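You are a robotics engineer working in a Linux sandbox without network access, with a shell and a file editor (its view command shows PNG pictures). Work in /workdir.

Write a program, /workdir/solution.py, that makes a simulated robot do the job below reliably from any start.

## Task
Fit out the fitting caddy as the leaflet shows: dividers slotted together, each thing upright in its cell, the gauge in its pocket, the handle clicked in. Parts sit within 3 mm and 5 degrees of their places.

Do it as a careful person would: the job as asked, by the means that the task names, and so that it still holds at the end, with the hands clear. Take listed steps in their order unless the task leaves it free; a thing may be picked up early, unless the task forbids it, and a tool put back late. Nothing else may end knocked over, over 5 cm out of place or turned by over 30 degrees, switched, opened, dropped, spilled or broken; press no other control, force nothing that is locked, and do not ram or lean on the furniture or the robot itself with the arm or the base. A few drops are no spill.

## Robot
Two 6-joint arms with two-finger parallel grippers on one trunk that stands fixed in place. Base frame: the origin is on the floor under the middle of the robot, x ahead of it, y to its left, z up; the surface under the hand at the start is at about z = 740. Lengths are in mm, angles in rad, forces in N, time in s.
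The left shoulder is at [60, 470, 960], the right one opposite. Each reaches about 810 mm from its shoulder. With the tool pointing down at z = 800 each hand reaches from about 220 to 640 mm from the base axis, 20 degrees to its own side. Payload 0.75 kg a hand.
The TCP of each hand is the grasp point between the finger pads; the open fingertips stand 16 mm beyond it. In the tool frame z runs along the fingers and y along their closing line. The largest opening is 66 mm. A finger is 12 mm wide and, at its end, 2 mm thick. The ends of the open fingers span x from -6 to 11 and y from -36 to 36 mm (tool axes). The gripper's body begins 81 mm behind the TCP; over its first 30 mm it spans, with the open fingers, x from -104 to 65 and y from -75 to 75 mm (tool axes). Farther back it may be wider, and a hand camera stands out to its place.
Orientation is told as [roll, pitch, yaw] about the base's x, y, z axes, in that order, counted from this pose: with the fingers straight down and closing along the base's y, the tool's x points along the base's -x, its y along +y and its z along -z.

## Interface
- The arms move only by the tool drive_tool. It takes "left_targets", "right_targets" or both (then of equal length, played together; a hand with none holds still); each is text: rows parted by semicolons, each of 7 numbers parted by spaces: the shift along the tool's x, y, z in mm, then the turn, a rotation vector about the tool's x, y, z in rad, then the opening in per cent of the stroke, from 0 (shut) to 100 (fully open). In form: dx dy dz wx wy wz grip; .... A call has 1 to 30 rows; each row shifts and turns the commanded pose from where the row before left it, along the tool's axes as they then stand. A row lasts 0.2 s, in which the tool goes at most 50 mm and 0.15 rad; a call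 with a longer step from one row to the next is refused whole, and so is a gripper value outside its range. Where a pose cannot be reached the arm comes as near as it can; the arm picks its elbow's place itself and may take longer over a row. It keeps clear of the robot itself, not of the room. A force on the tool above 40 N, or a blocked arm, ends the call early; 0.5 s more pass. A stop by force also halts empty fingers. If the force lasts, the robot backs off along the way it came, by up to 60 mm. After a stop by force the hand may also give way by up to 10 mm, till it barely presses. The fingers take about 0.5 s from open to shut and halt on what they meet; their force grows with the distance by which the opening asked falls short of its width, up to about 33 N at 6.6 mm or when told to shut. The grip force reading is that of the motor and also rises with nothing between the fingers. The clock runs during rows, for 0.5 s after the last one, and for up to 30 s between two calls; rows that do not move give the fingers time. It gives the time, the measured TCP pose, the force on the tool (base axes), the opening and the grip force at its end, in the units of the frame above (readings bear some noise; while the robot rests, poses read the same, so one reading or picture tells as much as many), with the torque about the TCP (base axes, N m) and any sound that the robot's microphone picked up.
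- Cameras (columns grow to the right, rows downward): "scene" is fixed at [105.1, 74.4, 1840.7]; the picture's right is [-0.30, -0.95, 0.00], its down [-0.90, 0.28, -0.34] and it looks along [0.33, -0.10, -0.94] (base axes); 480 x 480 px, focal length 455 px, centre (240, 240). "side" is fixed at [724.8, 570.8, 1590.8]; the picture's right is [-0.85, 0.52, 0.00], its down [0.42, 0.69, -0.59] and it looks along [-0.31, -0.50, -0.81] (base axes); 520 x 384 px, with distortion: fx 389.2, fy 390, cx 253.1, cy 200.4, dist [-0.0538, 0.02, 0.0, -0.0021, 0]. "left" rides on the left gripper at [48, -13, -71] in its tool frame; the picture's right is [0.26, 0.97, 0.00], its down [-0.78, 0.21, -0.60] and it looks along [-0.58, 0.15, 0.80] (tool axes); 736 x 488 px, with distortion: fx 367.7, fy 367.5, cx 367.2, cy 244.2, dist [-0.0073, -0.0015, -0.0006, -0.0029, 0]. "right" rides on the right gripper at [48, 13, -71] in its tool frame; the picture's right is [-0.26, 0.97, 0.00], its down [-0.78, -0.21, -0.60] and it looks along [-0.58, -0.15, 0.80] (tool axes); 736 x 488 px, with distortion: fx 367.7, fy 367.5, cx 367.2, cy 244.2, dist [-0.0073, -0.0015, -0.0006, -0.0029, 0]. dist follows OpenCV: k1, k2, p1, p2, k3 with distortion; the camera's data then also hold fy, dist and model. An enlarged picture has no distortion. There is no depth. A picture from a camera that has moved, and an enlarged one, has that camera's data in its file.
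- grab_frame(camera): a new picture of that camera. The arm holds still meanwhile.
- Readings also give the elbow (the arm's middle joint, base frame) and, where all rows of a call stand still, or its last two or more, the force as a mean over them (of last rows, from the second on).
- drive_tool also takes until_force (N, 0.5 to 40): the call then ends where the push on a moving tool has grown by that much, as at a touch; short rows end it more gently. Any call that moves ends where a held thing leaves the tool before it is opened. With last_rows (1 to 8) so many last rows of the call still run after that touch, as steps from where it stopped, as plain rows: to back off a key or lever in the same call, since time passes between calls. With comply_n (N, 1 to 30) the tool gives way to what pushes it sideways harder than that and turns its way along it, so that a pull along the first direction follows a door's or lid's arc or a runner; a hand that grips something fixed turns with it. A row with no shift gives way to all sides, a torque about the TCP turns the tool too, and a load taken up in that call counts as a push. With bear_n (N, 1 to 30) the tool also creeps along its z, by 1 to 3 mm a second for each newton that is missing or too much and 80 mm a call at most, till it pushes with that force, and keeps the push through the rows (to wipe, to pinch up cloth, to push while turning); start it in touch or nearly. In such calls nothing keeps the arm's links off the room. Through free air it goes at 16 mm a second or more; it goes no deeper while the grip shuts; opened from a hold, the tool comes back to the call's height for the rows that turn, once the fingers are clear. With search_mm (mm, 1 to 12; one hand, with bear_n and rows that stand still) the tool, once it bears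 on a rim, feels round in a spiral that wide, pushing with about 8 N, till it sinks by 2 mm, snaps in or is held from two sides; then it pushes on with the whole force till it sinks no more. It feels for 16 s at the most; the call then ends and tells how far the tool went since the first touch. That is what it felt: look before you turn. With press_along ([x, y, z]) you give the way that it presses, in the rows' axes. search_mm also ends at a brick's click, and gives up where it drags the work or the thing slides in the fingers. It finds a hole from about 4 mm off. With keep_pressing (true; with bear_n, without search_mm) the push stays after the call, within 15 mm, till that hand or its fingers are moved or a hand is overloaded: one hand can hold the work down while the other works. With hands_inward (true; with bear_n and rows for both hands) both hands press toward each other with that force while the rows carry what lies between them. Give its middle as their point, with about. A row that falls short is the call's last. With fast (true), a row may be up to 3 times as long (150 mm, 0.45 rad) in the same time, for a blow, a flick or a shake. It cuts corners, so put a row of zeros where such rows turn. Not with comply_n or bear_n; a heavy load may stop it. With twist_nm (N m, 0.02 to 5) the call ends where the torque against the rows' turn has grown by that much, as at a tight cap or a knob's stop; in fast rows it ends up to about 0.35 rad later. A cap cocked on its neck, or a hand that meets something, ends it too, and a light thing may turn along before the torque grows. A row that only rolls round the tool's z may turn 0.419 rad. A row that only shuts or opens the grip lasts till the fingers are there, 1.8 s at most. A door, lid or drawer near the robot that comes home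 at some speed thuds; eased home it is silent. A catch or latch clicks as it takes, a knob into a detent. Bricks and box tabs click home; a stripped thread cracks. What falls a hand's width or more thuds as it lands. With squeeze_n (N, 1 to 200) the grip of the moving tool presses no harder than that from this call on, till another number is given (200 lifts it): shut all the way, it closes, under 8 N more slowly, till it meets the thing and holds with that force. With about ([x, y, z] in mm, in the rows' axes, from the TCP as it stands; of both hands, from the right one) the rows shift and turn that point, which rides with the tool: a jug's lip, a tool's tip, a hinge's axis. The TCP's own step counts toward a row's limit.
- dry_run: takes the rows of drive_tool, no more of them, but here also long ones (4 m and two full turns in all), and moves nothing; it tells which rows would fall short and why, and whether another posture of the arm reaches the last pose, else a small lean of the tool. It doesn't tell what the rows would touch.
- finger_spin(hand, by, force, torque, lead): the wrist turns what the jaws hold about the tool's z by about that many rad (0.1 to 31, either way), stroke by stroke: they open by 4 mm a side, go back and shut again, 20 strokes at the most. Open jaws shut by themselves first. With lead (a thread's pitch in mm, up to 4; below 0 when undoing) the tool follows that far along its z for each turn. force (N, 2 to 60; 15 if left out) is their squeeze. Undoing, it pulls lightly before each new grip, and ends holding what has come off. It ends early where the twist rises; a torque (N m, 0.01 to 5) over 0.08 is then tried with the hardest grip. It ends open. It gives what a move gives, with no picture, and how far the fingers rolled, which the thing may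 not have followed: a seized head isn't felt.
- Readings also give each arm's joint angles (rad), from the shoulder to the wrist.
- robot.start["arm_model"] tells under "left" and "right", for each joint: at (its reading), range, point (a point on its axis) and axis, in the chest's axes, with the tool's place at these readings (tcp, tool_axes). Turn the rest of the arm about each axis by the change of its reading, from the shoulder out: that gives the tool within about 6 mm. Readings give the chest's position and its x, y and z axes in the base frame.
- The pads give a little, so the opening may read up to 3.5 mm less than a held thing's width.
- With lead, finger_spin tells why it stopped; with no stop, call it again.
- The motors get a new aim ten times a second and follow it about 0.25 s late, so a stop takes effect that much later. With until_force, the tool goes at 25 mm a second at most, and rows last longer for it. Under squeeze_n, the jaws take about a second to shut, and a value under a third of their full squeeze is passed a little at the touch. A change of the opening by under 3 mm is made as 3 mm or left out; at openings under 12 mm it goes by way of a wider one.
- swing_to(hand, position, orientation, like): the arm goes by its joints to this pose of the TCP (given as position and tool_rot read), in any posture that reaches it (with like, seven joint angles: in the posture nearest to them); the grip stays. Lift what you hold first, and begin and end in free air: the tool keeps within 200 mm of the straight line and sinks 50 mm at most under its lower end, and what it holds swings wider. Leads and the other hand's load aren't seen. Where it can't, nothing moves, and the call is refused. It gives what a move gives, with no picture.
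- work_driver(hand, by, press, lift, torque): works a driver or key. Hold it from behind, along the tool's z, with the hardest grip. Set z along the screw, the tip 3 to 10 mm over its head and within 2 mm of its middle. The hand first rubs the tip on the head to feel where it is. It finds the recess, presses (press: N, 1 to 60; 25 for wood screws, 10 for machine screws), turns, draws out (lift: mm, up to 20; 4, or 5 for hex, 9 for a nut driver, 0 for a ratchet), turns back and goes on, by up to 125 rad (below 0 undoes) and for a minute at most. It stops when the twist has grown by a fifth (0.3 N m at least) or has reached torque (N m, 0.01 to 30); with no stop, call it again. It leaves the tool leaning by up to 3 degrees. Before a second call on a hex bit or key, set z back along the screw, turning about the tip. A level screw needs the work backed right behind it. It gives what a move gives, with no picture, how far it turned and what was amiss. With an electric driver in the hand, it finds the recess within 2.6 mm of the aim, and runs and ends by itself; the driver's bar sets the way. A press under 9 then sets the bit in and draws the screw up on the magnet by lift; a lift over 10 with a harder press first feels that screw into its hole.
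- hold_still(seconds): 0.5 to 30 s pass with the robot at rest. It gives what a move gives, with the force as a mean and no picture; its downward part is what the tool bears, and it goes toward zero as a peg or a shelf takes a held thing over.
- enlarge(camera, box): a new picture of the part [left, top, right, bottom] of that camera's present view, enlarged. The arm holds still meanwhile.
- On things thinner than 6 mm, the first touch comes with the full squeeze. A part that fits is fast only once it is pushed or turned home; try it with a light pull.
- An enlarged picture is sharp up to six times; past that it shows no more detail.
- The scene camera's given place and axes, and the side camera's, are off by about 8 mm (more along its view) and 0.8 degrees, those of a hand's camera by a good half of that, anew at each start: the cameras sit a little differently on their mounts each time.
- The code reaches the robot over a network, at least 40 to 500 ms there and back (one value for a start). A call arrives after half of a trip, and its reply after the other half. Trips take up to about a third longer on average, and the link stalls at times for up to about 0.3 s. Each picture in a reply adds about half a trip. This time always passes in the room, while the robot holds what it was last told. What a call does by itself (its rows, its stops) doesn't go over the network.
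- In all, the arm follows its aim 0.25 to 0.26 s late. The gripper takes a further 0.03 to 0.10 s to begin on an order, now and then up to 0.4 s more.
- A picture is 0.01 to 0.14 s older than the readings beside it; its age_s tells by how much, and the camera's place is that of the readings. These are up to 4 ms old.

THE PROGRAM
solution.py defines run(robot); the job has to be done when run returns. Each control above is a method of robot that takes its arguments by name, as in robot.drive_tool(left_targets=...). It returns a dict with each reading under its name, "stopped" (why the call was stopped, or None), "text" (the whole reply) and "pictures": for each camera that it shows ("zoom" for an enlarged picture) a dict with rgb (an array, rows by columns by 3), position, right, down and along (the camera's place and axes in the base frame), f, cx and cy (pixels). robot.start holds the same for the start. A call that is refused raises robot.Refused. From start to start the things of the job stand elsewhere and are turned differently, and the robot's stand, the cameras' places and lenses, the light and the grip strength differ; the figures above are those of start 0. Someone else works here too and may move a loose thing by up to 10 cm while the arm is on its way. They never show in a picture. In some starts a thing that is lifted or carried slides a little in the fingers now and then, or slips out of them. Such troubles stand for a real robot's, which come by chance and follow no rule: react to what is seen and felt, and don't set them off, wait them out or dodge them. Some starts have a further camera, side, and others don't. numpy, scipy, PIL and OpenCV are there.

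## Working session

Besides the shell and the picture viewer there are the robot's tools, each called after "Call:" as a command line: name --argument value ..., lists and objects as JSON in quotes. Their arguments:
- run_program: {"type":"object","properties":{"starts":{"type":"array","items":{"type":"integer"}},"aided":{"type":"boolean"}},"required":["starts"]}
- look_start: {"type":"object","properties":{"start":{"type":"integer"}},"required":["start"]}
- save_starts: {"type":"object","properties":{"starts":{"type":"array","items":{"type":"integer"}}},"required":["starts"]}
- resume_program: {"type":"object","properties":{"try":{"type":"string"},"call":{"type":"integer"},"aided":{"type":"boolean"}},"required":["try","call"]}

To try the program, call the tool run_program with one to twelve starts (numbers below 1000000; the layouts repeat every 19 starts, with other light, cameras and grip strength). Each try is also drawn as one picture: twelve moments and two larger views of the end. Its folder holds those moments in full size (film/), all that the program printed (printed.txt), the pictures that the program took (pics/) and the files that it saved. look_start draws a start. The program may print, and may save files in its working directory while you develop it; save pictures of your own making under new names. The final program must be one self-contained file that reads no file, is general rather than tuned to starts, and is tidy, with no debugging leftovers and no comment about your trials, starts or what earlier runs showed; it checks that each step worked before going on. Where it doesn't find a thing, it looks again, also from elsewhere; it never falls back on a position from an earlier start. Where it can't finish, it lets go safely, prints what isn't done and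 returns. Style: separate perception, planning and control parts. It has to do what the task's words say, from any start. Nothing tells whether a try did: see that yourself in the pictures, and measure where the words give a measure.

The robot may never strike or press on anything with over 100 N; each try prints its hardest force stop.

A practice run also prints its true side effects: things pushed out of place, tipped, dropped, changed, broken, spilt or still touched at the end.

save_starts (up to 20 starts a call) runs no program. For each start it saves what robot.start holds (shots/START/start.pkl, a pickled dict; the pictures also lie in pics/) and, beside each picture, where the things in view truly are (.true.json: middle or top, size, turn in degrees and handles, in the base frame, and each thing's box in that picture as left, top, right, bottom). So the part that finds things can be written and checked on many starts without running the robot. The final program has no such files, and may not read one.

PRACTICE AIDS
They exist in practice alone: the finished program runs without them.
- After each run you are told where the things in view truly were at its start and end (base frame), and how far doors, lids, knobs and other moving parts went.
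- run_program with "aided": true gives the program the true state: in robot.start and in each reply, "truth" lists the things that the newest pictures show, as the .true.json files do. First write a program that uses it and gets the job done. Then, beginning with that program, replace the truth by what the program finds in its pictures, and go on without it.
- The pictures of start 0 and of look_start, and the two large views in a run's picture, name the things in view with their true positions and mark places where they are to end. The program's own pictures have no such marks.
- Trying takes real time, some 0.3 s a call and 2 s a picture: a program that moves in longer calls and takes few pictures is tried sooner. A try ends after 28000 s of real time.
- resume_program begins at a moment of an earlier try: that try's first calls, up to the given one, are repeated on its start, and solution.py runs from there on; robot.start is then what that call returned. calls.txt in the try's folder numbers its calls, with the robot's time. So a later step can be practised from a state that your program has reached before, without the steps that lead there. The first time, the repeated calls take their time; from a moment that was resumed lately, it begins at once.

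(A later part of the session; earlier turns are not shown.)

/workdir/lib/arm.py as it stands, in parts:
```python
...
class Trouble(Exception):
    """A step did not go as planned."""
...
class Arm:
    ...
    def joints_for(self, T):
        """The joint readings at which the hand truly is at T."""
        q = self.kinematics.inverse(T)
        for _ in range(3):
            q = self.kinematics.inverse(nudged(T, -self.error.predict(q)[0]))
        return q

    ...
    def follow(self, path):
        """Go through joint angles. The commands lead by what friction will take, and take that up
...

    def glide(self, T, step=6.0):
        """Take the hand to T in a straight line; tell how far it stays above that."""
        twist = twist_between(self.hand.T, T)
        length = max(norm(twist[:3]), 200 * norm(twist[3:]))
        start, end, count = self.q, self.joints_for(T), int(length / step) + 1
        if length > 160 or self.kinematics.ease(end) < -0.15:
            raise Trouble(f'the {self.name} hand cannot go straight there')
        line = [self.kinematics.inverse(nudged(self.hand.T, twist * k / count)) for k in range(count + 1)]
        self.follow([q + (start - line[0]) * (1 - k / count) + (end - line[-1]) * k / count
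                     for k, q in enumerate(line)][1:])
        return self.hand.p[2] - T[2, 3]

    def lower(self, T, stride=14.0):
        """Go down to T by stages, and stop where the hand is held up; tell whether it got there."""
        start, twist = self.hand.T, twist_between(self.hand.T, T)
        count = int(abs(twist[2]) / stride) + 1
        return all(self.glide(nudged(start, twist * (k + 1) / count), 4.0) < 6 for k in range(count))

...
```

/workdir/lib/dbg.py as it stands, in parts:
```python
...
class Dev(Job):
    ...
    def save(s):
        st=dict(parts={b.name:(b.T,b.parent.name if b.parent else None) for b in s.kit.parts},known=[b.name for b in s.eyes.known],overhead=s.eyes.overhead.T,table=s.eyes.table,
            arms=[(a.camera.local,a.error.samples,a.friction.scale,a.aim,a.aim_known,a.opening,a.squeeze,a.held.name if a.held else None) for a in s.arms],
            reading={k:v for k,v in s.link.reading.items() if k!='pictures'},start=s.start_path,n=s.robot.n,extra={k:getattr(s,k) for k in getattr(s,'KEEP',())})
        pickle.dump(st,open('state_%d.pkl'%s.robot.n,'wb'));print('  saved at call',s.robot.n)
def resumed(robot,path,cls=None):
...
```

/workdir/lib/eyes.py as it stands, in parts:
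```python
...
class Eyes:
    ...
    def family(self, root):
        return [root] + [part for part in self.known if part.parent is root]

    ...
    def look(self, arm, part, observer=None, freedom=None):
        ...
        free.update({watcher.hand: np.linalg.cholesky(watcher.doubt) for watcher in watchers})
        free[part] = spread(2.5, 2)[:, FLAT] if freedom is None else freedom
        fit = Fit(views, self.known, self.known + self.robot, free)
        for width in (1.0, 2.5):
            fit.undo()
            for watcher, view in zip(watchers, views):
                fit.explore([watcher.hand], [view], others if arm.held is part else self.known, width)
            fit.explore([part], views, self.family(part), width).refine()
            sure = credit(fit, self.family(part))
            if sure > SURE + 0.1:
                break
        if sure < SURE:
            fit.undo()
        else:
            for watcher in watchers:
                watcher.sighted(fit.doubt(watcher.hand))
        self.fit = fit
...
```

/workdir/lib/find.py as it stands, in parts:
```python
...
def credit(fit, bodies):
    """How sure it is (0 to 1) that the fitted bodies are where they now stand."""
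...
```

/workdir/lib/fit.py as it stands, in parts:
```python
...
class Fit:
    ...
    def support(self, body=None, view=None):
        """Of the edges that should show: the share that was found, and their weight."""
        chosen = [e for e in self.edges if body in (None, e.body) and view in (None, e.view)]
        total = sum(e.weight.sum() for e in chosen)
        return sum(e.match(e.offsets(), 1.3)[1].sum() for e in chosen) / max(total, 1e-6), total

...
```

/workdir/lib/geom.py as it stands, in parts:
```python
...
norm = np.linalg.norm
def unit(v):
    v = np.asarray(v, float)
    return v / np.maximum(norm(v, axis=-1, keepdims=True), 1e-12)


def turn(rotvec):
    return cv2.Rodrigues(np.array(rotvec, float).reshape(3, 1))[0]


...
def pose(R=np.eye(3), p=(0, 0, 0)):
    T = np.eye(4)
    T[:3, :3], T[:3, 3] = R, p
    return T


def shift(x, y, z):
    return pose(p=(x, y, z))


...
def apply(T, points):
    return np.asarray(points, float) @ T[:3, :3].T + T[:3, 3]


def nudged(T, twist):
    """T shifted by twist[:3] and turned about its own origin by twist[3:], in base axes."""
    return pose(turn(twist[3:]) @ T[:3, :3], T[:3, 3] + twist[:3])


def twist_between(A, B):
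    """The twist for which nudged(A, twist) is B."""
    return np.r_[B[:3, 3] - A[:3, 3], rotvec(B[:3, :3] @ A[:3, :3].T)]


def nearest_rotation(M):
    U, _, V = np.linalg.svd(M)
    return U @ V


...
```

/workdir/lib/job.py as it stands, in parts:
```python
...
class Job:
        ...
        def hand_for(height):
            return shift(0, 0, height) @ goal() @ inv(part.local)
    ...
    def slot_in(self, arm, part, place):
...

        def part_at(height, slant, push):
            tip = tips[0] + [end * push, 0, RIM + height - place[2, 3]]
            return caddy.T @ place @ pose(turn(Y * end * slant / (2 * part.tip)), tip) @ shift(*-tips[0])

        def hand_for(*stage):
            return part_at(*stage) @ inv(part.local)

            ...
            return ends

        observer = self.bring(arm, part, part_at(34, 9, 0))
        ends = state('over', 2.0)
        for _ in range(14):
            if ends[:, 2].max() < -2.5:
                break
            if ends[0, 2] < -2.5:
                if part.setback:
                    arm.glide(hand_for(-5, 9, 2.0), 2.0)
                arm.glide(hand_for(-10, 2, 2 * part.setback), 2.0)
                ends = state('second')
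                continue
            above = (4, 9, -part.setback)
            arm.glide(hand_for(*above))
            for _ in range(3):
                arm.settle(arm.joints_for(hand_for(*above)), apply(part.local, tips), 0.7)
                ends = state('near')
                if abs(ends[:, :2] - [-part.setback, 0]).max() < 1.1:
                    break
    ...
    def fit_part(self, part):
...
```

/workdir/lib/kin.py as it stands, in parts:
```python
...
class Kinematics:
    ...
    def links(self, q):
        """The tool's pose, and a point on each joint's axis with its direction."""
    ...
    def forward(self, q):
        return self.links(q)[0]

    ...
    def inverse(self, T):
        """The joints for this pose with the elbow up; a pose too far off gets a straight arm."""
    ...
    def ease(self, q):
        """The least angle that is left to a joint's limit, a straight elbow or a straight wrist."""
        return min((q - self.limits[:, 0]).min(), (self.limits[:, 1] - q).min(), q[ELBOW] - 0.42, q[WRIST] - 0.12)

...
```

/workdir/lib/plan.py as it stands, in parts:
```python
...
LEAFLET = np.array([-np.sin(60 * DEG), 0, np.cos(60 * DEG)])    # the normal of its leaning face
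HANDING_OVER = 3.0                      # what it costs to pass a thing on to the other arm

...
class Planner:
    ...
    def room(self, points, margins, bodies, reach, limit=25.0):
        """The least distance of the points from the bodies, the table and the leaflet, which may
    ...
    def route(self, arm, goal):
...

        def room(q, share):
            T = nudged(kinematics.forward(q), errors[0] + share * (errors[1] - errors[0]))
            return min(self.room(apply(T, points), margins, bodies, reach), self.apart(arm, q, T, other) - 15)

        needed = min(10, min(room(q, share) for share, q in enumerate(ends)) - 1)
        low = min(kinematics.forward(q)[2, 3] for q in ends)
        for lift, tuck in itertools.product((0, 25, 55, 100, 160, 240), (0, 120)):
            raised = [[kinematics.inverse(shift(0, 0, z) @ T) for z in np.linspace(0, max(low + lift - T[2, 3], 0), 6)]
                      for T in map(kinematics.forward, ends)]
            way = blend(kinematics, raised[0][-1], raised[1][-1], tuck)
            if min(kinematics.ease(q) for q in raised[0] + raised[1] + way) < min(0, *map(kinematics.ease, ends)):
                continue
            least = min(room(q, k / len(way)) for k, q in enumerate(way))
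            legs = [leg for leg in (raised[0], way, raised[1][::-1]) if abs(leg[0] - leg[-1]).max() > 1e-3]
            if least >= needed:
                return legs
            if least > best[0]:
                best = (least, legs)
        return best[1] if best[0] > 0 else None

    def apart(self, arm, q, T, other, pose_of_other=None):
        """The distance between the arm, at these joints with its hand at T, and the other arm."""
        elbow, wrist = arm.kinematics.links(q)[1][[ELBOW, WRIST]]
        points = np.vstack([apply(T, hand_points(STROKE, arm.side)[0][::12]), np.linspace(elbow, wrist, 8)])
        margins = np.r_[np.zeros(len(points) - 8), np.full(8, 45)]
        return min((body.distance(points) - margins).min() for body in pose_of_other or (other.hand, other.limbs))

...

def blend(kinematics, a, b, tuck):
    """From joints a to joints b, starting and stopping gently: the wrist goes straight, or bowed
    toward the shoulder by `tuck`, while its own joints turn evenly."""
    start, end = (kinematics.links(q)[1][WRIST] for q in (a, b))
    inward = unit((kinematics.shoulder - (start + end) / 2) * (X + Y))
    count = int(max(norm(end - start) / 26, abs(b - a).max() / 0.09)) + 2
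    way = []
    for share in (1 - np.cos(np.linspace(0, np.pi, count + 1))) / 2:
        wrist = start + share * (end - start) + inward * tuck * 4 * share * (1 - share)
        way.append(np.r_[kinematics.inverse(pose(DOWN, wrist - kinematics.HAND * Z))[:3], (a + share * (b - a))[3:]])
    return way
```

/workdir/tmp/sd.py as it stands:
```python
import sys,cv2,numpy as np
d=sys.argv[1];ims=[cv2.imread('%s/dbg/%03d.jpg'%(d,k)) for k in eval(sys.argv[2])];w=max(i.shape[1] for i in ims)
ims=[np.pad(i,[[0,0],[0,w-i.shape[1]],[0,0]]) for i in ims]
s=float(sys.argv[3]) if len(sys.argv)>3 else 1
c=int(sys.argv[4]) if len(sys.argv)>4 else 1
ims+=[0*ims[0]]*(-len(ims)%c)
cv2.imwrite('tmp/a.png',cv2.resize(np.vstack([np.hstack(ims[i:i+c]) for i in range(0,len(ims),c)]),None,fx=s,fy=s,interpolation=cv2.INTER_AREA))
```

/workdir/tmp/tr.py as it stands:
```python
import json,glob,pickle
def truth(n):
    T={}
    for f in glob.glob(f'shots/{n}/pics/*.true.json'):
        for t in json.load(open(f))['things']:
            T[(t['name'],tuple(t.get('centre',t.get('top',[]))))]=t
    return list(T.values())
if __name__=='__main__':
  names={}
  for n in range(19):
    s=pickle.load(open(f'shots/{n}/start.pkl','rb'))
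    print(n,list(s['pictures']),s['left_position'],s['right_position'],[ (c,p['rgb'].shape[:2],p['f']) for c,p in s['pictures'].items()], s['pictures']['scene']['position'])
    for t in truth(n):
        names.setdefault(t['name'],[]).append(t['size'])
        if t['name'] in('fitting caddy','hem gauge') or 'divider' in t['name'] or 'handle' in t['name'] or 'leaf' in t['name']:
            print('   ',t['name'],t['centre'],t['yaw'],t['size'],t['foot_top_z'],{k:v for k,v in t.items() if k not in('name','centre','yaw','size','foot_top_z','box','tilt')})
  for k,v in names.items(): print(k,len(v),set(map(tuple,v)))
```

```bash
cd /workdir
python - <<'E'
s=open('lib/plan.py').read()
a=s.index("        def room(q, share):");b=s.index("    def apart(")
s=s[:a]+'''        def room(q, share):
            T = nudged(kinematics.forward(q), errors[0] + share * (errors[1] - errors[0]))
            return min(self.room(apply(T, points), margins, bodies, reach, CRUISING_ROOM), self.apart(arm, q, T, other) - 5)

        low = min(kinematics.forward(q)[2, 3] for q in ends)
        for lift, tuck in itertools.product((0, 25, 50, 80, 120, 170, 240), (0, 120)):
            raised = [[lifted(kinematics, q, z) for z in np.linspace(0, max(low + lift - kinematics.forward(q)[2, 3], 0), 6)]
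                      for q in ends]
            way = blend(kinematics, raised[0][-1], raised[1][-1], tuck)
            if min(kinematics.ease(q) for q in raised[0] + raised[1] + way) < min(0, *map(kinematics.ease, ends)) - 1e-6:
                continue
            least = min(room(q, k / len(way)) for k, q in enumerate(way))
            if least > best[0] + 2:
                best = (least, [leg for leg in (raised[0], way, raised[1][::-1]) if abs(leg[0] - leg[-1]).max() > 1e-3])
            if least > CRUISING_ROOM - 2:
                break
        return best[1] if best[0] > 12 else None

'''+s[b:]
s=s.replace('''def blend(''','''def lifted(kinematics, q, height):
    """The joints for the same pose higher up, drawn back as far as the arm's length demands."""
    T, wrist = kinematics.forward(q), kinematics.links(q)[1][WRIST] - kinematics.shoulder
    level = np.sqrt(max(max(norm(wrist), 590) ** 2 - (wrist[2] + height) ** 2, 0))
    back = max(norm(wrist[:2]) - level, 0) * unit(wrist[:2])
    return kinematics.inverse(shift(*-back, height) @ T)


def blend(''')
s=s.replace("HANDING_OVER = 3.0 ","CRUISING_ROOM = 36.0                    # the soft arms stray this far at the most while they travel\nHANDING_OVER = 3.0 ")
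open('lib/plan.py','w').write(s)
E
OMP_NUM_THREADS=1 python tmp/mock.py "[0,14]"
```

```text
0 l0/1 l12/2 l0/1 l12/2 l21/4 r28/2 r12/1 r12/0 r0/0 r21/1 r12/0 r0/0 r0/1 r12/2 r0/1 r0/1 r0/1 l0/3 l26/1 rows 2348 ease 0.18 22s
14 l0/1 l12/6 l0/1 l12/1 l12/3 r>0/4 l12/0 r>0/4 l12/1 r35/4 r28/2 l41/4 r35/4 r28/1 r21/1 r>0/5 l12/2 r28/3 r-21/3 r12/1 l0/3 l32/2 rows 2679 ease 0.06 30s
```

Call:
run_program --starts '[0]'

```text
start 0: the program ran to its end; ended at 260 s after 161 calls; force stops 0; side effects: caddy short is still touched; picture: runs/020_start0/film.png
truly, at the start (base frame, mm): fitting caddy middle [378.0, -10.0, 758.0], turned -90.0 degrees; long divider middle [398.0, 337.0, 760.0], turned -93.0 degrees; long divider middle [523.0, 330.0, 760.0], turned -93.0 degrees; short divider middle [356.0, 340.0, 760.0], turned -93.0 degrees; short divider middle [440.0, 335.0, 760.0], turned -93.0 degrees; short divider middle [482.0, 332.0, 760.0], turned -93.0 degrees; hem gauge middle [314.0, 342.0, 762.0], turned -93.0 degrees; thread reel middle [357.0, -408.0, 767.0], turned -155.0 degrees; thread reel middle [566.0, -157.0, 767.0], turned -180.0 degrees; thread reel middle [590.0, -393.0, 767.0], turned -130.0 degrees; thread reel middle [293.0, -206.0, 767.0], turned -24.0 degrees; thread reel middle [597.0, -239.0, 767.0], turned -169.0 degrees; thread reel middle [587.0, -326.0, 767.0], turned -128.0 degrees; needle case middle [431.0, -409.0, 768.0], turned -86.0 degrees; button pot middle [450.0, -325.0, 764.0], turned -141.0 degrees; pincushion middle [344.0, -333.0, 765.0], turned 90.0 degrees
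truly, at the end (base frame, mm): fitting caddy middle [375.0, -4.0, 758.0], turned -88.0 degrees; long divider middle [354.0, -4.0, 760.0], turned -88.0 degrees; long divider middle [406.0, -2.0, 760.0], turned -88.0 degrees; short divider middle [378.0, 48.0, 760.0], turned 2.0 degrees; short divider middle [439.0, 335.0, 760.0], turned -93.0 degrees; short divider middle [481.0, 333.0, 760.0], turned -93.0 degrees; hem gauge middle [313.0, 342.0, 762.0], turned -93.0 degrees; thread reel middle [357.0, -408.0, 767.0], turned -155.0 degrees; thread reel middle [566.0, -157.0, 767.0], turned -180.0 degrees; thread reel middle [590.0, -393.0, 767.0], turned -130.0 degrees; thread reel middle [293.0, -206.0, 767.0], turned -24.0 degrees; thread reel middle [597.0, -239.0, 767.0], turned -169.0 degrees; thread reel middle [587.0, -326.0, 767.0], turned -128.0 degrees; needle case middle [431.0, -409.0, 768.0], turned -86.0 degrees; button pot middle [450.0, -325.0, 764.0], turned -141.0 degrees; pincushion middle [344.0, -333.0, 765.0], turned 90.0 degrees
150 near 0.43 sup 0.70/0.39 all 0.62/0.61 gap 3.2 sl [-1.1  0.2  0.3  0.4  0.1 -0.2] [ 1.8  0.1 38.7 -0.  -3.3 -0.2]
       [-1.9  0.4  4.6 -1.7 -0.3 13.9]
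  #30 c153 first 0.45 sup 0.68/0.48 all 0.61/0.62 gap 3.2 sl [-1.1  0.1  0.1  0.3  0.2 -0.3] [ 1.5 -0.1 30.4 -0.2 -3.4 -0.2]
       [-1.6  0.3 -3.7 -1.4 -0.4  5.7]
  #31 c157 second 0.41 sup 0.68/0.41 all 0.62/0.60 gap 3.2 sl [-1.   0.1 -0.1  0.4  0.1 -0.3] [-0.6  0.5 22.8 -0.4 -1.1  0.1]
       [ 0.6  0.5 -8.2  0.7  0.6 -5. ]
  #32 c161 down 0.29 sup 0.54/0.46 all 0.40/0.58 gap 3.2 sl [-1.   0.1 -0.1  0.4  0.1 -0.3] [-0.2 -0.3  0.1 -0.   0.  -0.1]
Traceback (most recent call last):
  File "solution.py", line 7, in run
    for p in J.kit.steps: J.fit_part(p);J.save()
                          ~~~~~~~~~~^^^
  File "/workdir/lib/job.py", line 201, in fit_part
    return self.slot_in(way.arm, part, place)
           ~~~~~~~~~~~~^^^^^^^^^^^^^^^^^^^^^^
  File "/workdir/lib/job.py", line 181, in slot_in
    state('down')
    ~~~~~^^^^^^^^
  File "/workdir/lib/job.py", line 153, in state
    self.see(tag, arm, part, observer, loose)
    ~~~~~~~~^^^^^^^^^^^^^^^^^^^^^^^^^^^^^^^^^
  File "/workdir/lib/job.py", line 62, in see
    raise Trouble(f'the {part.name} is not where it was')
arm.Trouble: the short divider 1 is not where it was
```

```bash
cd /workdir; grep -v '^$' runs/020_start0/printed.txt | cut -c1-190 | head -60 | grep -v '^       '; python tmp/sd.py runs/020_start0 "[26,28,31,32]" 0.9 1
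```

```text
long divider 1 left direct cost 1.1 lean 0 x -15 cpu 17 t 4
  #1 c18 above 0.61 sup 0.45 all 0.59 [ -2.9   0.2 -47.2  -0.4   0.2   2.1]
  #2 c22 around 0.63 sup 0.55 all 0.60 [ 0.3 -0.1 -0.   0.8 -0.3 -0.2]
  #3 c30 over 0.63 sup 0.64/0.67 all 0.61/0.65 gap 3.2 sl [-0.8  0.  -0.4 -0.2  0.1 -0.2] [ 1.6 -2.7 62.6  0.5 -2.2 -0.2]
  #4 c35 near 0.67 sup 0.75/0.66 all 0.55/0.64 gap 3.2 sl [ 0.  -0.1 -0.9 -0.2 -0.  -0.1] [ 1.6  0.1 41.1  0.1 -2.6 -0.1]
  #5 c38 first 0.65 sup 0.76/0.72 all 0.50/0.65 gap 3.2 sl [ 0.1 -0.1 -0.7 -0.2 -0.2  0. ] [ 1.1 -0.2 28.6  0.1 -2.8 -0.1]
  #6 c42 second 0.65 sup 0.76/0.71 all 0.51/0.65 gap 3.2 sl [ 0.2 -0.1 -0.9 -0.2 -2.2  0.3] [-0.5 -1.8 24.7  0.3 -3.  -0.9]
  #7 c46 second 0.64 sup 0.75/0.71 all 0.50/0.66 gap 3.2 sl [ 0.3 -0.1 -1.  -0.4 -2.6  0.2] [-0.8 -0.7 21.5  0.4 -1.3 -0.2]
  #8 c50 down 0.49 sup 0.69/0.64 all 0.48/0.64 gap 3.2 sl [ 0.3 -0.1 -1.1 -0.4 -2.6  0.2] [-0.1 -0.   0.   0.1 -0.1  0. ]
  #9 c54 left 0.59 sup 0.59/0.68 all 0.56/0.64 [ 0.1  0.3 -0.2  0.  -0.1 -0.1]
  saved at call 54
long divider 2 left direct cost 1.6 lean 12 x -15 cpu 25 t 84
  #10 c58 above 0.62 sup 0.46 all 0.58 [-10.9   0.  -45.1  -0.4  -0.    0.2]
  #11 c62 around 0.59 sup 0.55 all 0.61 [ 0.2 -0.1 -0.6  0.6 -0.1 -0.1]
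  #12 c69 over 0.62 sup 0.71/0.53 all 0.62/0.62 gap 3.2 sl [-0.2  0.   0.  -0.2  0.2 -0.2] [ 0.6 -1.7 66.9  0.1 -2.5  0.1]
  #13 c76 near 0.61 sup 0.69/0.53 all 0.62/0.63 gap 3.2 sl [-0.1  0.   0.2 -0.1  0.1 -0.1] [ 1.4  0.1 38.4 -0.1 -2.6  0. ]
  #14 c79 first 0.66 sup 0.70/0.68 all 0.60/0.65 gap 3.2 sl [-0.1 -0.   0.1 -0.1  0.3 -0.1] [ 0.7 -0.4 27.7 -0.2 -2.3 -0. ]
  #15 c83 second 0.65 sup 0.71/0.67 all 0.60/0.65 gap 3.2 sl [-0.   0.  -0.1  0.1 -1.8  0.2] [-0.4 -1.7 24.  -0.1 -3.2 -0.6]
  #16 c87 second 0.64 sup 0.72/0.67 all 0.61/0.65 gap 3.2 sl [ 0.1 -0.  -0.2 -0.1 -2.7  0. ] [-0.7 -0.8 24.   0.3 -2.  -0.1]
  #17 c91 second 0.62 sup 0.74/0.64 all 0.62/0.64 gap 3.2 sl [ 0.2  0.  -0.3  0.  -5.6  0.1] [-0.1 -1.3 22.9 -0.1 -3.8 -0.9]
  #18 c95 second 0.61 sup 0.75/0.64 all 0.62/0.63 gap 3.2 sl [ 0.4  0.  -0.2  0.  -8.3  0.2] [-0.1 -1.6 23.   0.1 -3.7 -1.1]
  #19 c99 second 0.60 sup 0.76/0.63 all 0.62/0.63 gap 3.2 sl [  0.7   0.   -0.3  -0.  -11.6   0.1] [-0.  -1.6 22.3 -0.  -4.1 -1.1]
  #20 c103 second 0.59 sup 0.75/0.62 all 0.63/0.62 gap 3.2 sl [  1.1   0.   -0.3  -0.  -14.8   0.3] [-0.2 -1.6 22.7 -0.1 -3.9 -1.1]
  #21 c107 second 0.59 sup 0.78/0.60 all 0.64/0.62 gap 3.2 sl [  1.3   0.   -0.3  -0.  -17.6   0.3] [-0.2 -1.8 23.  -0.  -3.7 -1.1]
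  #22 c111 second 0.57 sup 0.77/0.58 all 0.64/0.62 gap 3.2 sl [  1.5   0.   -0.1  -0.1 -18.    0.1] [-0.8 -0.6 23.   0.4 -1.8 -0.2]
  #23 c115 down 0.46 sup 0.72/0.49 all 0.57/0.59 gap 3.2 sl [  1.4  -0.   -0.6  -0.1 -17.7   0.1] [-0.3 -0.2  0.2  0.1 -0.1 -0.1]
  #24 c119 left 0.56 sup 0.53/0.51 all 0.61/0.59 [-0.2 -0.1  0.  -0.3 -0.1 -0.1]
  saved at call 119
short divider 1 left direct cost 0.8 lean 0 x 0 cpu 38 t 177
  #25 c123 above 0.59 sup 0.44 all 0.58 [  2.   -0.3 -45.5  -0.1   0.1   0.2]
  #26 c127 around 0.65 sup 0.68 all 0.70 [ 0.9 -1.  -0.5  0.6 -0.1  0.2]
  #27 c136 over 0.44 sup 0.70/0.33 all 0.64/0.59 gap 3.2 sl [-1.1  0.1  0.2  0.4 -0.1 -0.2] [-0.8 -0.4 64.7  0.3 -3.6 -0.2]
  #28 c144 near 0.42 sup 0.69/0.40 all 0.62/0.61 gap 3.2 sl [-1.   0.2  0.2  0.3  0.1 -0.2] [ 1.3 -1.4 40.1 -0.4 -3.2  0. ]
  #29 c150 near 0.43 sup 0.70/0.39 all 0.62/0.61 gap 3.2 sl [-1.1  0.2  0.3  0.4  0.1 -0.2] [ 1.8  0.1 38.7 -0.  -3.3 -0.2]
  #30 c153 first 0.45 sup 0.68/0.48 all 0.61/0.62 gap 3.2 sl [-1.1  0.1  0.1  0.3  0.2 -0.3] [ 1.5 -0.1 30.4 -0.2 -3.4 -0.2]
  #31 c157 second 0.41 sup 0.68/0.41 all 0.62/0.60 gap 3.2 sl [-1.   0.1 -0.1  0.4  0.1 -0.3] [-0.6  0.5 22.8 -0.4 -1.1  0.1]
  #32 c161 down 0.29 sup 0.54/0.46 all 0.40/0.58 gap 3.2 sl [-1.   0.1 -0.1  0.4  0.1 -0.3] [-0.2 -0.3  0.1 -0.   0.  -0.1]
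```

View /workdir/tmp/a.png

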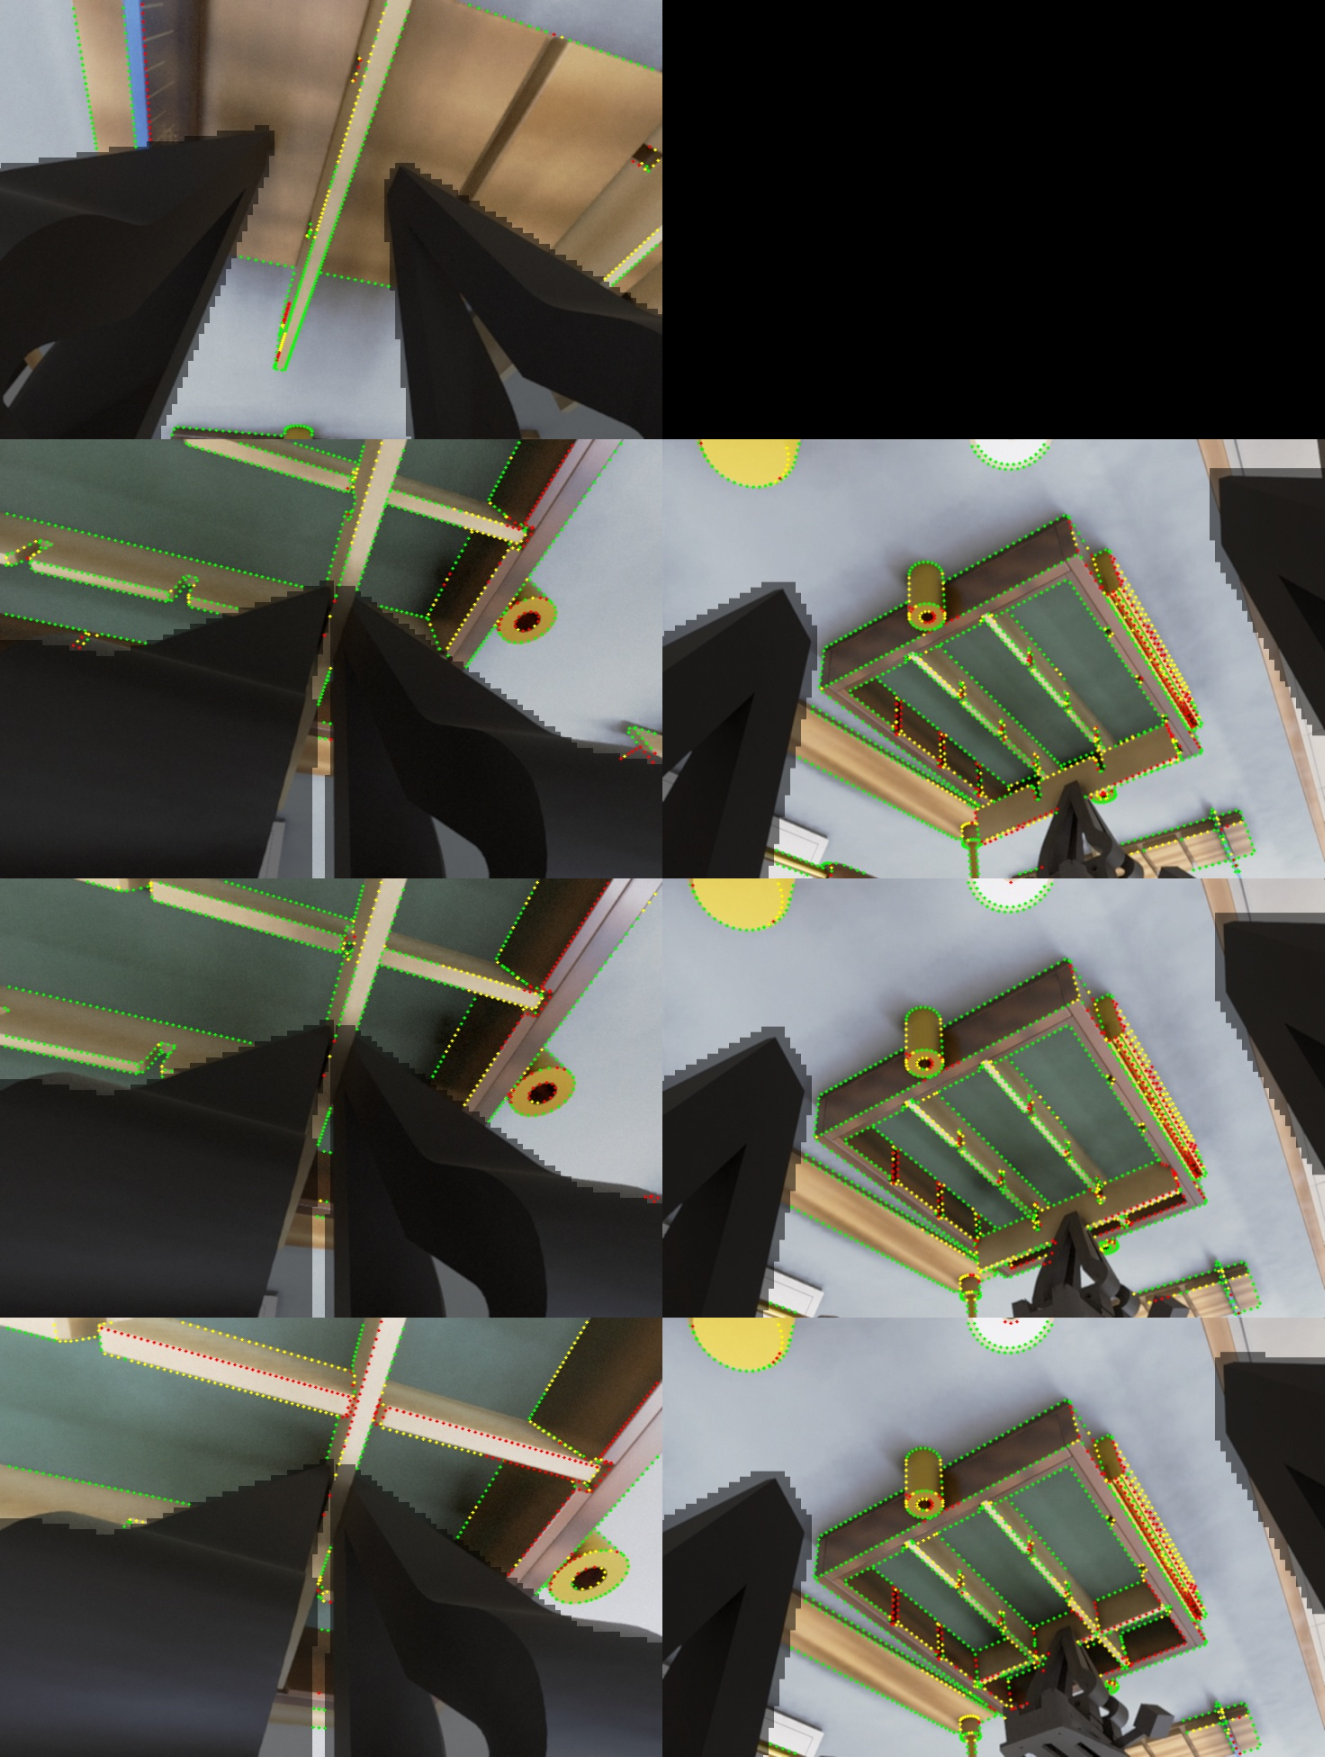

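```bash
cd /workdir; python - <<'E'
s=open('lib/arm.py').read()
a=s.index("    def glide(");b=s.index("    def lower(")
s=s[:a]+'''    def trace(self, poses):
        """Take the hand through poses nearby, one to a row; tell how far it stays above the last."""
        start, end = self.q, self.joints_for(poses[-1])
        if norm(poses[-1][:3, 3] - self.hand.p) > 160 or self.kinematics.ease(end) < -0.15:
            raise Trouble(f'the {self.name} hand cannot go straight there')
        line = np.array([self.kinematics.inverse(T) for T in [self.hand.T, *poses]])
        self.follow((line + np.linspace(start - line[0], end - line[-1], len(line)))[1:])
        return self.hand.p[2] - poses[-1][2, 3]

    def glide(self, T, step=6.0):
        return self.trace(between(self.hand.T, T, step))

'''+s[b:]
open('lib/arm.py','w').write(s)
s=open('lib/geom.py').read()
s=s.replace('''def nearest_rotation(''','''def between(A, B, step):
    """Poses on the straight way from A (left out) to B; a turn counts at an arm of 200 mm."""
    twist = twist_between(A, B)
    count = int(max(norm(twist[:3]), 200 * norm(twist[3:])) / step) + 1
    return [nudged(A, twist * (k + 1) / count) for k in range(count)]


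def nearest_rotation(''')
open('lib/geom.py','w').write(s)
s=open('lib/eyes.py').read()
s=s.replace("sure = credit(fit, self.family(part))","sure = fit.support(part)[0]")
open('lib/eyes.py','w').write(s)
s=open('lib/job.py').read()
s=s.replace('''        def part_at(height, slant, push):
            tip = tips[0] + [end * push, 0, RIM + height - place[2, 3]]
            return caddy.T @ place @ pose(turn(Y * end * slant / (2 * part.tip)), tip) @ shift(*-tips[0])
''','''        def part_at(height, slant, push, sway=0.0):
            tip = tips[0] + [end * push, 0, RIM + height - place[2, 3]]
            return caddy.T @ place @ pose(turn((Y * end * slant + Z * sway) / (2 * part.tip)), tip) @ shift(*-tips[0])
''')
s=s.replace('''                if part.setback:
                    arm.glide(hand_for(-5, 9, 2.0), 2.0)
                arm.glide(hand_for(-10, 2, 2 * part.setback), 2.0)
''','''                stages = np.linspace((-5, 9, part.setback), (-11, 2, part.setback), 14)
                sways = 2.0 * np.sin(np.arange(14) * np.pi / 2) * (np.arange(14) < 12)
                arm.trace(between(arm.hand.T, hand_for(*stages[0]), 1.5) + [hand_for(*s, sway) for s, sway in zip(stages, sways)])
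''')
open('lib/job.py','w').write(s)
E
cat > solution.py <<'E'
import sys;sys.path.insert(0,'/workdir/lib')
from dbg import *
import traceback
def run(robot):
    J=resumed(robot,'020_start0/state_54.pkl')
    try:
        for p in J.kit.steps[1:]: J.fit_part(p);J.save()
    except Exception: traceback.print_exc(file=sys.stdout)
    print('\n'*1200)
E
sed -n 52,56p runs/020_start0/calls.txt
```

```text
52 83.8 s drive_tool
53 83.9 s grab_frame
54 84.1 s enlarge
55 87.1 s drive_tool
56 91.5 s drive_tool
```

Call:
resume_program --try "020_start0" --call 54

```text
start 0: the program ran to its end; ended at 690 s after 318 calls; force stops 0; side effects: none; picture: runs/021_start0/film.png
truly, at the start (base frame, mm): fitting caddy middle [378.0, -10.0, 758.0], turned -90.0 degrees; long divider middle [398.0, 337.0, 760.0], turned -93.0 degrees; long divider middle [523.0, 330.0, 760.0], turned -93.0 degrees; short divider middle [356.0, 340.0, 760.0], turned -93.0 degrees; short divider middle [440.0, 335.0, 760.0], turned -93.0 degrees; short divider middle [482.0, 332.0, 760.0], turned -93.0 degrees; hem gauge middle [314.0, 342.0, 762.0], turned -93.0 degrees; thread reel middle [357.0, -408.0, 767.0], turned -155.0 degrees; thread reel middle [566.0, -157.0, 767.0], turned -180.0 degrees; thread reel middle [590.0, -393.0, 767.0], turned -130.0 degrees; thread reel middle [293.0, -206.0, 767.0], turned -24.0 degrees; thread reel middle [597.0, -239.0, 767.0], turned -169.0 degrees; thread reel middle [587.0, -326.0, 767.0], turned -128.0 degrees; needle case middle [431.0, -409.0, 768.0], turned -86.0 degrees; button pot middle [450.0, -325.0, 764.0], turned -141.0 degrees; pincushion middle [344.0, -333.0, 765.0], turned 90.0 degrees
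truly, at the end (base frame, mm): fitting caddy middle [378.0, -9.0, 758.0], turned -90.0 degrees; long divider middle [357.0, -9.0, 760.0], turned -90.0 degrees; long divider middle [409.0, -9.0, 760.0], turned -90.0 degrees; short divider middle [383.0, 43.0, 760.0], turned 0.0 degrees; short divider middle [383.0, -9.0, 760.0], turned 0.0 degrees; short divider middle [383.0, -61.0, 760.0], turned 0.0 degrees; hem gauge middle [311.0, 342.0, 762.0], turned -93.0 degrees; thread reel middle [435.0, 68.0, 773.0], turned 160.0 degrees; thread reel middle [435.0, 17.0, 773.0], turned -165.0 degrees; thread reel middle [435.0, -36.0, 773.0], turned -85.0 degrees; thread reel middle [436.0, -87.0, 773.0], turned -24.0 degrees; thread reel middle [557.0, -200.0, 767.0], turned -171.0 degrees; thread reel middle [587.0, -326.0, 767.0], turned -128.0 degrees; needle case middle [431.0, -409.0, 768.0], turned -86.0 degrees; button pot middle [450.0, -325.0, 764.0], turned -141.0 degrees; pincushion middle [344.0, -333.0, 765.0], turned 90.0 degrees
up 0.61 all 0.55 [ -2.1   1.  -44.3   0.4   0.   -0.2]
  #57 c342 around 0.54 sup 0.54 all 0.52 [-0.8 -0.9 -0.1  0.2  0.5 -0.1]
  #58 c351 over 0.44 sup 0.43/0.46 all 0.48/0.50 gap 32.5 sl [ 0.5  0.  -0.5 -0.4 -0.3 -0. ] [ 0.2 -0.5 58.1  0.   0.6 -0. ]
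  #59 c357 low 0.44 sup 0.46/0.40 all 0.51/0.49 gap 32.5 sl [ 0.5 -0.  -0.5 -0.3 -0.6 -0. ] [ 1.4 -0.2  5.  -0.1 -0.3 -0. ]
  #60 c364 down 0.46 sup 0.49/0.41 all 0.52/0.49 gap 32.5 sl [ 0.5 -0.  -0.6 -0.3 -0.6 -0. ] [ 0.1 -1.   0.6 -0.2 -0.  -0. ]
  #61 c368 left 0.48 sup 0.53/0.41 all 0.56/0.50 [ 0.4 -1.   0.   0.   0.  -0. ]
  saved at call 368
red reel right direct cost 1.0 lean 21 x 0 cpu 57 t 680
  #62 c372 above 0.00 sup 0.00 all 0.33 [-18.2  -0.7 -43.2   0.1  -0.2  -0.1]
Traceback (most recent call last):
  File "solution.py", line 7, in run
    for p in J.kit.steps[1:]: J.fit_part(p);J.save()
                              ~~~~~~~~~~^^^
  File "/workdir/lib/job.py", line 195, in fit_part
    self.take(way.arm, part, way.grip)
    ~~~~~~~~~^^^^^^^^^^^^^^^^^^^^^^^^^
  File "/workdir/lib/job.py", line 67, in take
    self.see('above', arm, part)
    ~~~~~~~~^^^^^^^^^^^^^^^^^^^^
  File "/workdir/lib/job.py", line 62, in see
    raise Trouble(f'the {part.name} is not where it was')
arm.Trouble: the red reel is not where it was
```

```bash
cd /workdir; grep -v '^$' runs/021_start0/printed.txt | cut -c1-190 | head -120 | grep -v '^       '
```

```text
long divider 2 left direct cost 1.6 lean 12 x -15 cpu 1 t 84
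  #1 c58 above 0.44 sup 0.44 all 0.56 [-11.1   0.2 -45.3  -0.6   0.3   0.5]
  #2 c62 around 0.48 sup 0.48 all 0.57 [ 0.2  0.8 -1.9  0.3 -0.1 -0.2]
  #3 c69 over 0.55 sup 0.71/0.48 all 0.62/0.60 gap 3.2 sl [-0.4  0.   0.2 -0.1  0.1 -0.1] [ 1.  -2.1 67.   0.  -2.6 -0.2]
  #4 c77 near 0.55 sup 0.68/0.49 all 0.62/0.61 gap 3.2 sl [-0.4  0.   0.4 -0.   0.1 -0.1] [ 3.1  1.5 40.5  0.3 -2.8  0.3]
  #5 c84 near 0.53 sup 0.68/0.46 all 0.62/0.61 gap 3.2 sl [-0.3  0.   0.3 -0.1  0.1 -0.1] [ 1.4  0.3 39.8  0.1 -2.5 -0.1]
  #6 c87 first 0.66 sup 0.71/0.65 all 0.61/0.63 gap 3.2 sl [-0.3 -0.   0.2 -0.1  0.4 -0.1] [-0.1 -0.7 29.4  0.2 -2.2 -0.2]
  #7 c90 second 0.63 sup 0.72/0.59 all 0.61/0.62 gap 3.2 sl [-0.3 -0.   0.  -0.1 -0.3 -0.2] [-0.8 -0.5 22.9 -0.  -1.5 -0. ]
  #8 c94 down 0.55 sup 0.70/0.47 all 0.55/0.59 gap 3.2 sl [-0.5 -0.  -0.1 -0.1 -0.3 -0.1] [-0.7 -0.6  0.2  0.1 -0.1 -0. ]
  #9 c98 left 0.52 sup 0.57/0.46 all 0.60/0.58 [-0.6 -0.4  0.  -0.1 -0.  -0. ]
  saved at call 98
short divider 1 left direct cost 0.8 lean 0 x 0 cpu 8 t 165
  #10 c102 above 0.41 sup 0.41 all 0.56 [  2.3   0.2 -46.1  -0.4   0.1   0.2]
  #11 c106 around 0.64 sup 0.64 all 0.66 [ 0.5 -0.4 -0.7  0.4 -0.   0.2]
  #12 c115 over 0.47 sup 0.66/0.36 all 0.63/0.55 gap 3.2 sl [-1.   0.3  1.7  0.5  0.8 -0.3] [-1.1 -1.2 64.3  0.2 -2.9 -0.1]
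  #13 c121 near 0.46 sup 0.68/0.33 all 0.63/0.55 gap 3.2 sl [-0.9  0.3  1.   0.4  0.4 -0.3] [ 1.6 -0.9 40.7 -0.1 -3.8 -0.1]
  #14 c128 near 0.48 sup 0.68/0.36 all 0.63/0.56 gap 3.2 sl [-0.8  0.2  0.7  0.4  0.1 -0.3] [ 1.4 -0.4 39.1 -0.1 -3.5 -0.4]
  #15 c131 first 0.54 sup 0.65/0.47 all 0.60/0.57 gap 3.2 sl [-0.6  0.1  0.5  0.4  0.1 -0.3] [-0.   0.3 28.7 -0.3 -3.3 -0.1]
  #16 c134 second 0.49 sup 0.64/0.38 all 0.61/0.55 gap 3.2 sl [-0.5  0.1  0.1  0.5 -0.3 -0.4] [-0.7  0.3 20.1 -0.3 -0.9 -0. ]
  #17 c138 down 0.50 sup 0.56/0.46 all 0.53/0.54 gap 3.2 sl [-0.6  0.1 -0.   0.2 -0.3 -0.2] [-0.  -0.1  0.5  0.  -0.2 -0.2]
  #18 c142 left 0.42 sup 0.43/0.39 all 0.54/0.55 [ 0.1 -0.1  0.1 -0.4  0.  -0.1]
  saved at call 142
short divider 2 left direct cost 1.5 lean 12 x 0 cpu 14 t 248
  #19 c146 above 0.37 sup 0.37 all 0.52 [ -9.   -1.2 -44.3   0.2  -0.1   0.1]
  #20 c150 around 0.53 sup 0.53 all 0.54 [-0.   0.4 -0.7  0.8  0.1  0.1]
  #21 c159 over 0.45 sup 0.61/0.36 all 0.58/0.53 gap 3.2 sl [ 0.3  0.1  0.5  0.4 -0.1 -0.1] [-2.  -0.4 66.3 -0.3 -3.2 -0.2]
  #22 c166 near 0.47 sup 0.67/0.34 all 0.54/0.55 gap 3.2 sl [ 0.3  0.2  0.2  0.4 -0.  -0.3] [ 1.9 -0.2 40.3 -0.1 -3.3  0.1]
  #23 c169 first 0.51 sup 0.62/0.44 all 0.55/0.54 gap 3.2 sl [ 0.3  0.2  0.4  0.5 -0.  -0.6] [ 0.6  1.8 28.1  0.2 -3.   0.8]
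  #24 c172 second 0.48 sup 0.60/0.38 all 0.53/0.53 gap 3.2 sl [ 0.4  0.2  0.3  0.3 -0.  -0.5] [-0.7  0.1 20.4  0.1 -0.6 -0.2]
  #25 c176 down 0.46 sup 0.49/0.44 all 0.48/0.52 gap 3.2 sl [ 0.   0.1 -0.2  0.2 -0.2 -0.3] [ 0.2  0.1 -0.   0.1 -0.1 -0.2]
  #26 c180 left 0.39 sup 0.38/0.40 all 0.52/0.51 [ 0.3 -0.1 -0.1 -0.6 -0.1 -0.3]
  saved at call 180
short divider 3 left direct cost 4.0 lean 21 x -48 cpu 22 t 318
  #27 c185 above 0.36 sup 0.36 all 0.47 [-17.3   0.6 -41.5   0.3  -0.2   0.5]
  #28 c190 around 0.54 sup 0.54 all 0.54 [-0.7 -0.1  0.6  0.7 -0.1  0. ]
  #29 c198 over 0.44 sup 0.66/0.34 all 0.51/0.53 gap 3.2 sl [ 0.9  0.1 -0.7  0.2 -0.1 -0.3] [-1.6 -2.4 69.4 -0.2 -3.7 -0.1]
  #30 c206 near 0.49 sup 0.65/0.42 all 0.50/0.55 gap 3.2 sl [ 0.8  0.2 -0.6  0.2  0.6 -0.3] [ 0.8  1.9 37.   0.4 -2.4  0.1]
  #31 c213 near 0.50 sup 0.66/0.42 all 0.50/0.55 gap 3.2 sl [ 0.7  0.2 -0.6  0.2  0.7 -0.4] [ 0.4  0.2 38.1  0.2 -3.1  0. ]
  #32 c220 near 0.51 sup 0.67/0.45 all 0.50/0.55 gap 3.2 sl [ 0.7  0.3 -0.6  0.2  0.8 -0.5] [ 0.9 -1.8 39.3 -0.1 -3.1 -0.2]
  #33 c223 first 0.48 sup 0.64/0.42 all 0.47/0.54 gap 3.2 sl [ 0.8  0.2 -0.7  0.1  0.8 -0.5] [ 0.1  0.9 27.9  0.2 -3.2  0.3]
  #34 c226 second 0.45 sup 0.66/0.37 all 0.44/0.54 gap 3.2 sl [ 0.8  0.2 -0.8  0.1  0.7 -0.5] [-0.4 -0.  20.2  0.1 -1.  -0. ]
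  #35 c230 down 0.43 sup 0.56/0.42 all 0.35/0.53 gap 3.2 sl [ 0.7  0.1 -0.8  0.4  0.8 -0.5] [-0.5  0.3 -0.1 -0.2 -0.2 -0. ]
  #36 c234 left 0.40 sup 0.37/0.44 all 0.50/0.52 [-0.4  0.2 -0.1 -0.6 -0.1 -0. ]
  saved at call 234
black reel right direct cost 2.7 lean 28 x 0 cpu 33 t 432
  #37 c237 above 0.83 sup 0.83 all 0.53 [-21.2   2.8 -41.4   0.3   1.1   0.8]
  #38 c241 around 0.78 sup 0.78 all 0.52 [ 0.   0.7 -1.  -0.3  0.1  0.4]
  #39 c251 over 0.70 sup 0.75/0.65 all 0.75/0.53 gap 32.5 sl [ 0.2 -0.1  0.6  0.7  0.1 -0.2] [ 4.7 -1.1 59.3 -0.4 -0.5 -0. ]
  #40 c256 low 0.63 sup 0.64/0.62 all 0.61/0.52 gap 32.5 sl [ 0.1 -0.1  0.7  0.7  0.1 -0.2] [ 2.1  0.4  7.9  0.1 -0.4  0. ]
  #41 c263 down 0.63 sup 0.65/0.61 all 0.61/0.52 gap 32.5 sl [ 0.1 -0.1  0.6  0.7  0.2 -0.2] [-0.1 -0.5 -0.1 -0.1 -0.1 -0. ]
  #42 c267 left 0.68 sup 0.76/0.61 all 0.74/0.51 [ 0.1 -0.6  0.   0.   0.  -0. ]
  saved at call 267
blue reel right direct cost 0.9 lean 21 x 0 cpu 39 t 501
  #43 c271 above 0.80 sup 0.80 all 0.79 [-15.6  -1.4 -42.6   0.   -0.3   0.1]
  #44 c276 around 0.75 sup 0.75 all 0.73 [0.6 0.2 1.3 0.2 0.1 0.3]
  #45 c283 over 0.62 sup 0.69/0.54 all 0.64/0.51 gap 32.2 sl [-0.8 -0.2 -1.   0.2  0.  -0. ] [ 0.7  1.4 57.9 -0.2  0.6  0. ]
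  #46 c289 low 0.64 sup 0.64/0.63 all 0.61/0.52 gap 32.2 sl [-0.8 -0.2 -1.1  0.2 -0.1 -0. ] [-0.5  1.3  4.4 -0.2  0.   0. ]
  #47 c295 down 0.65 sup 0.66/0.64 all 0.62/0.52 gap 32.2 sl [-0.8 -0.2 -1.2  0.  -0.  -0. ] [ 1.5  0.4  0.   0.  -0.3  0. ]
  #48 c301 down 0.65 sup 0.66/0.64 all 0.62/0.52 gap 32.2 sl [-0.8 -0.2 -1.2  0.   0.1 -0. ] [-0.6 -0.4 -0.   0.   0.2 -0. ]
  #49 c305 left 0.64 sup 0.68/0.59 all 0.64/0.52 [ 0.  -0.5  0.   0.   0.   0. ]
  saved at call 305
grey reel right direct cost 0.5 lean 12 x 0 cpu 45 t 567
  #50 c309 above 0.73 sup 0.73 all 0.77 [-10.   -1.8 -44.8   0.   -0.1   0. ]
  #51 c313 around 0.68 sup 0.68 all 0.73 [-0.6  1.  -1.8  0.2 -0.2  0. ]
  #52 c320 over 0.57 sup 0.63/0.49 all 0.56/0.52 gap 32.5 sl [ 0.5 -0.1  1.5  0.   0.3  0. ] [ 1.1  1.  61.2 -0.2  0.3  0. ]
  #53 c326 low 0.57 sup 0.57/0.57 all 0.57/0.52 gap 32.5 sl [ 0.4 -0.1  1.5  0.   0.2  0. ] [ 1.5  0.9  5.   0.  -0.2  0. ]
  #54 c332 down 0.58 sup 0.60/0.53 all 0.57/0.51 gap 32.5 sl [ 0.4 -0.1  1.5  0.   0.2  0. ] [-0.5 -0.4  0.1 -0.2  0.4  0. ]
  #55 c336 left 0.60 sup 0.65/0.52 all 0.62/0.52 [-0.1 -0.5  0.   0.   0.   0. ]
  saved at call 336
white reel right direct cost 0.2 lean 0 x 0 cpu 51 t 620
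  #56 c338 above 0.61 sup 0.61 all 0.55 [ -2.1   1.  -44.3   0.4   0.   -0.2]
  #57 c342 around 0.54 sup 0.54 all 0.52 [-0.8 -0.9 -0.1  0.2  0.5 -0.1]
  #58 c351 over 0.44 sup 0.43/0.46 all 0.48/0.50 gap 32.5 sl [ 0.5  0.  -0.5 -0.4 -0.3 -0. ] [ 0.2 -0.5 58.1  0.   0.6 -0. ]
  #59 c357 low 0.44 sup 0.46/0.40 all 0.51/0.49 gap 32.5 sl [ 0.5 -0.  -0.5 -0.3 -0.6 -0. ] [ 1.4 -0.2  5.  -0.1 -0.3 -0. ]
  #60 c364 down 0.46 sup 0.49/0.41 all 0.52/0.49 gap 32.5 sl [ 0.5 -0.  -0.6 -0.3 -0.6 -0. ] [ 0.1 -1.   0.6 -0.2 -0.  -0. ]
  #61 c368 left 0.48 sup 0.53/0.41 all 0.56/0.50 [ 0.4 -1.   0.   0.   0.  -0. ]
  saved at call 368
red reel right direct cost 1.0 lean 21 x 0 cpu 57 t 680
  #62 c372 above 0.00 sup 0.00 all 0.33 [-18.2  -0.7 -43.2   0.1  -0.2  -0.1]
Traceback (most recent call last):
  File "solution.py", line 7, in run
    for p in J.kit.steps[1:]: J.fit_part(p);J.save()
  File "/workdir/lib/job.py", line 195, in fit_part
    self.take(way.arm, part, way.grip)
    ~~~~~~~~~^^^^^^^^^^^^^^^^^^^^^^^^^
  File "/workdir/lib/job.py", line 67, in take
    self.see('above', arm, part)
    ~~~~~~~~^^^^^^^^^^^^^^^^^^^^
  File "/workdir/lib/job.py", line 62, in see
    raise Trouble(f'the {part.name} is not where it was')
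arm.Trouble: the red reel is not where it was
```

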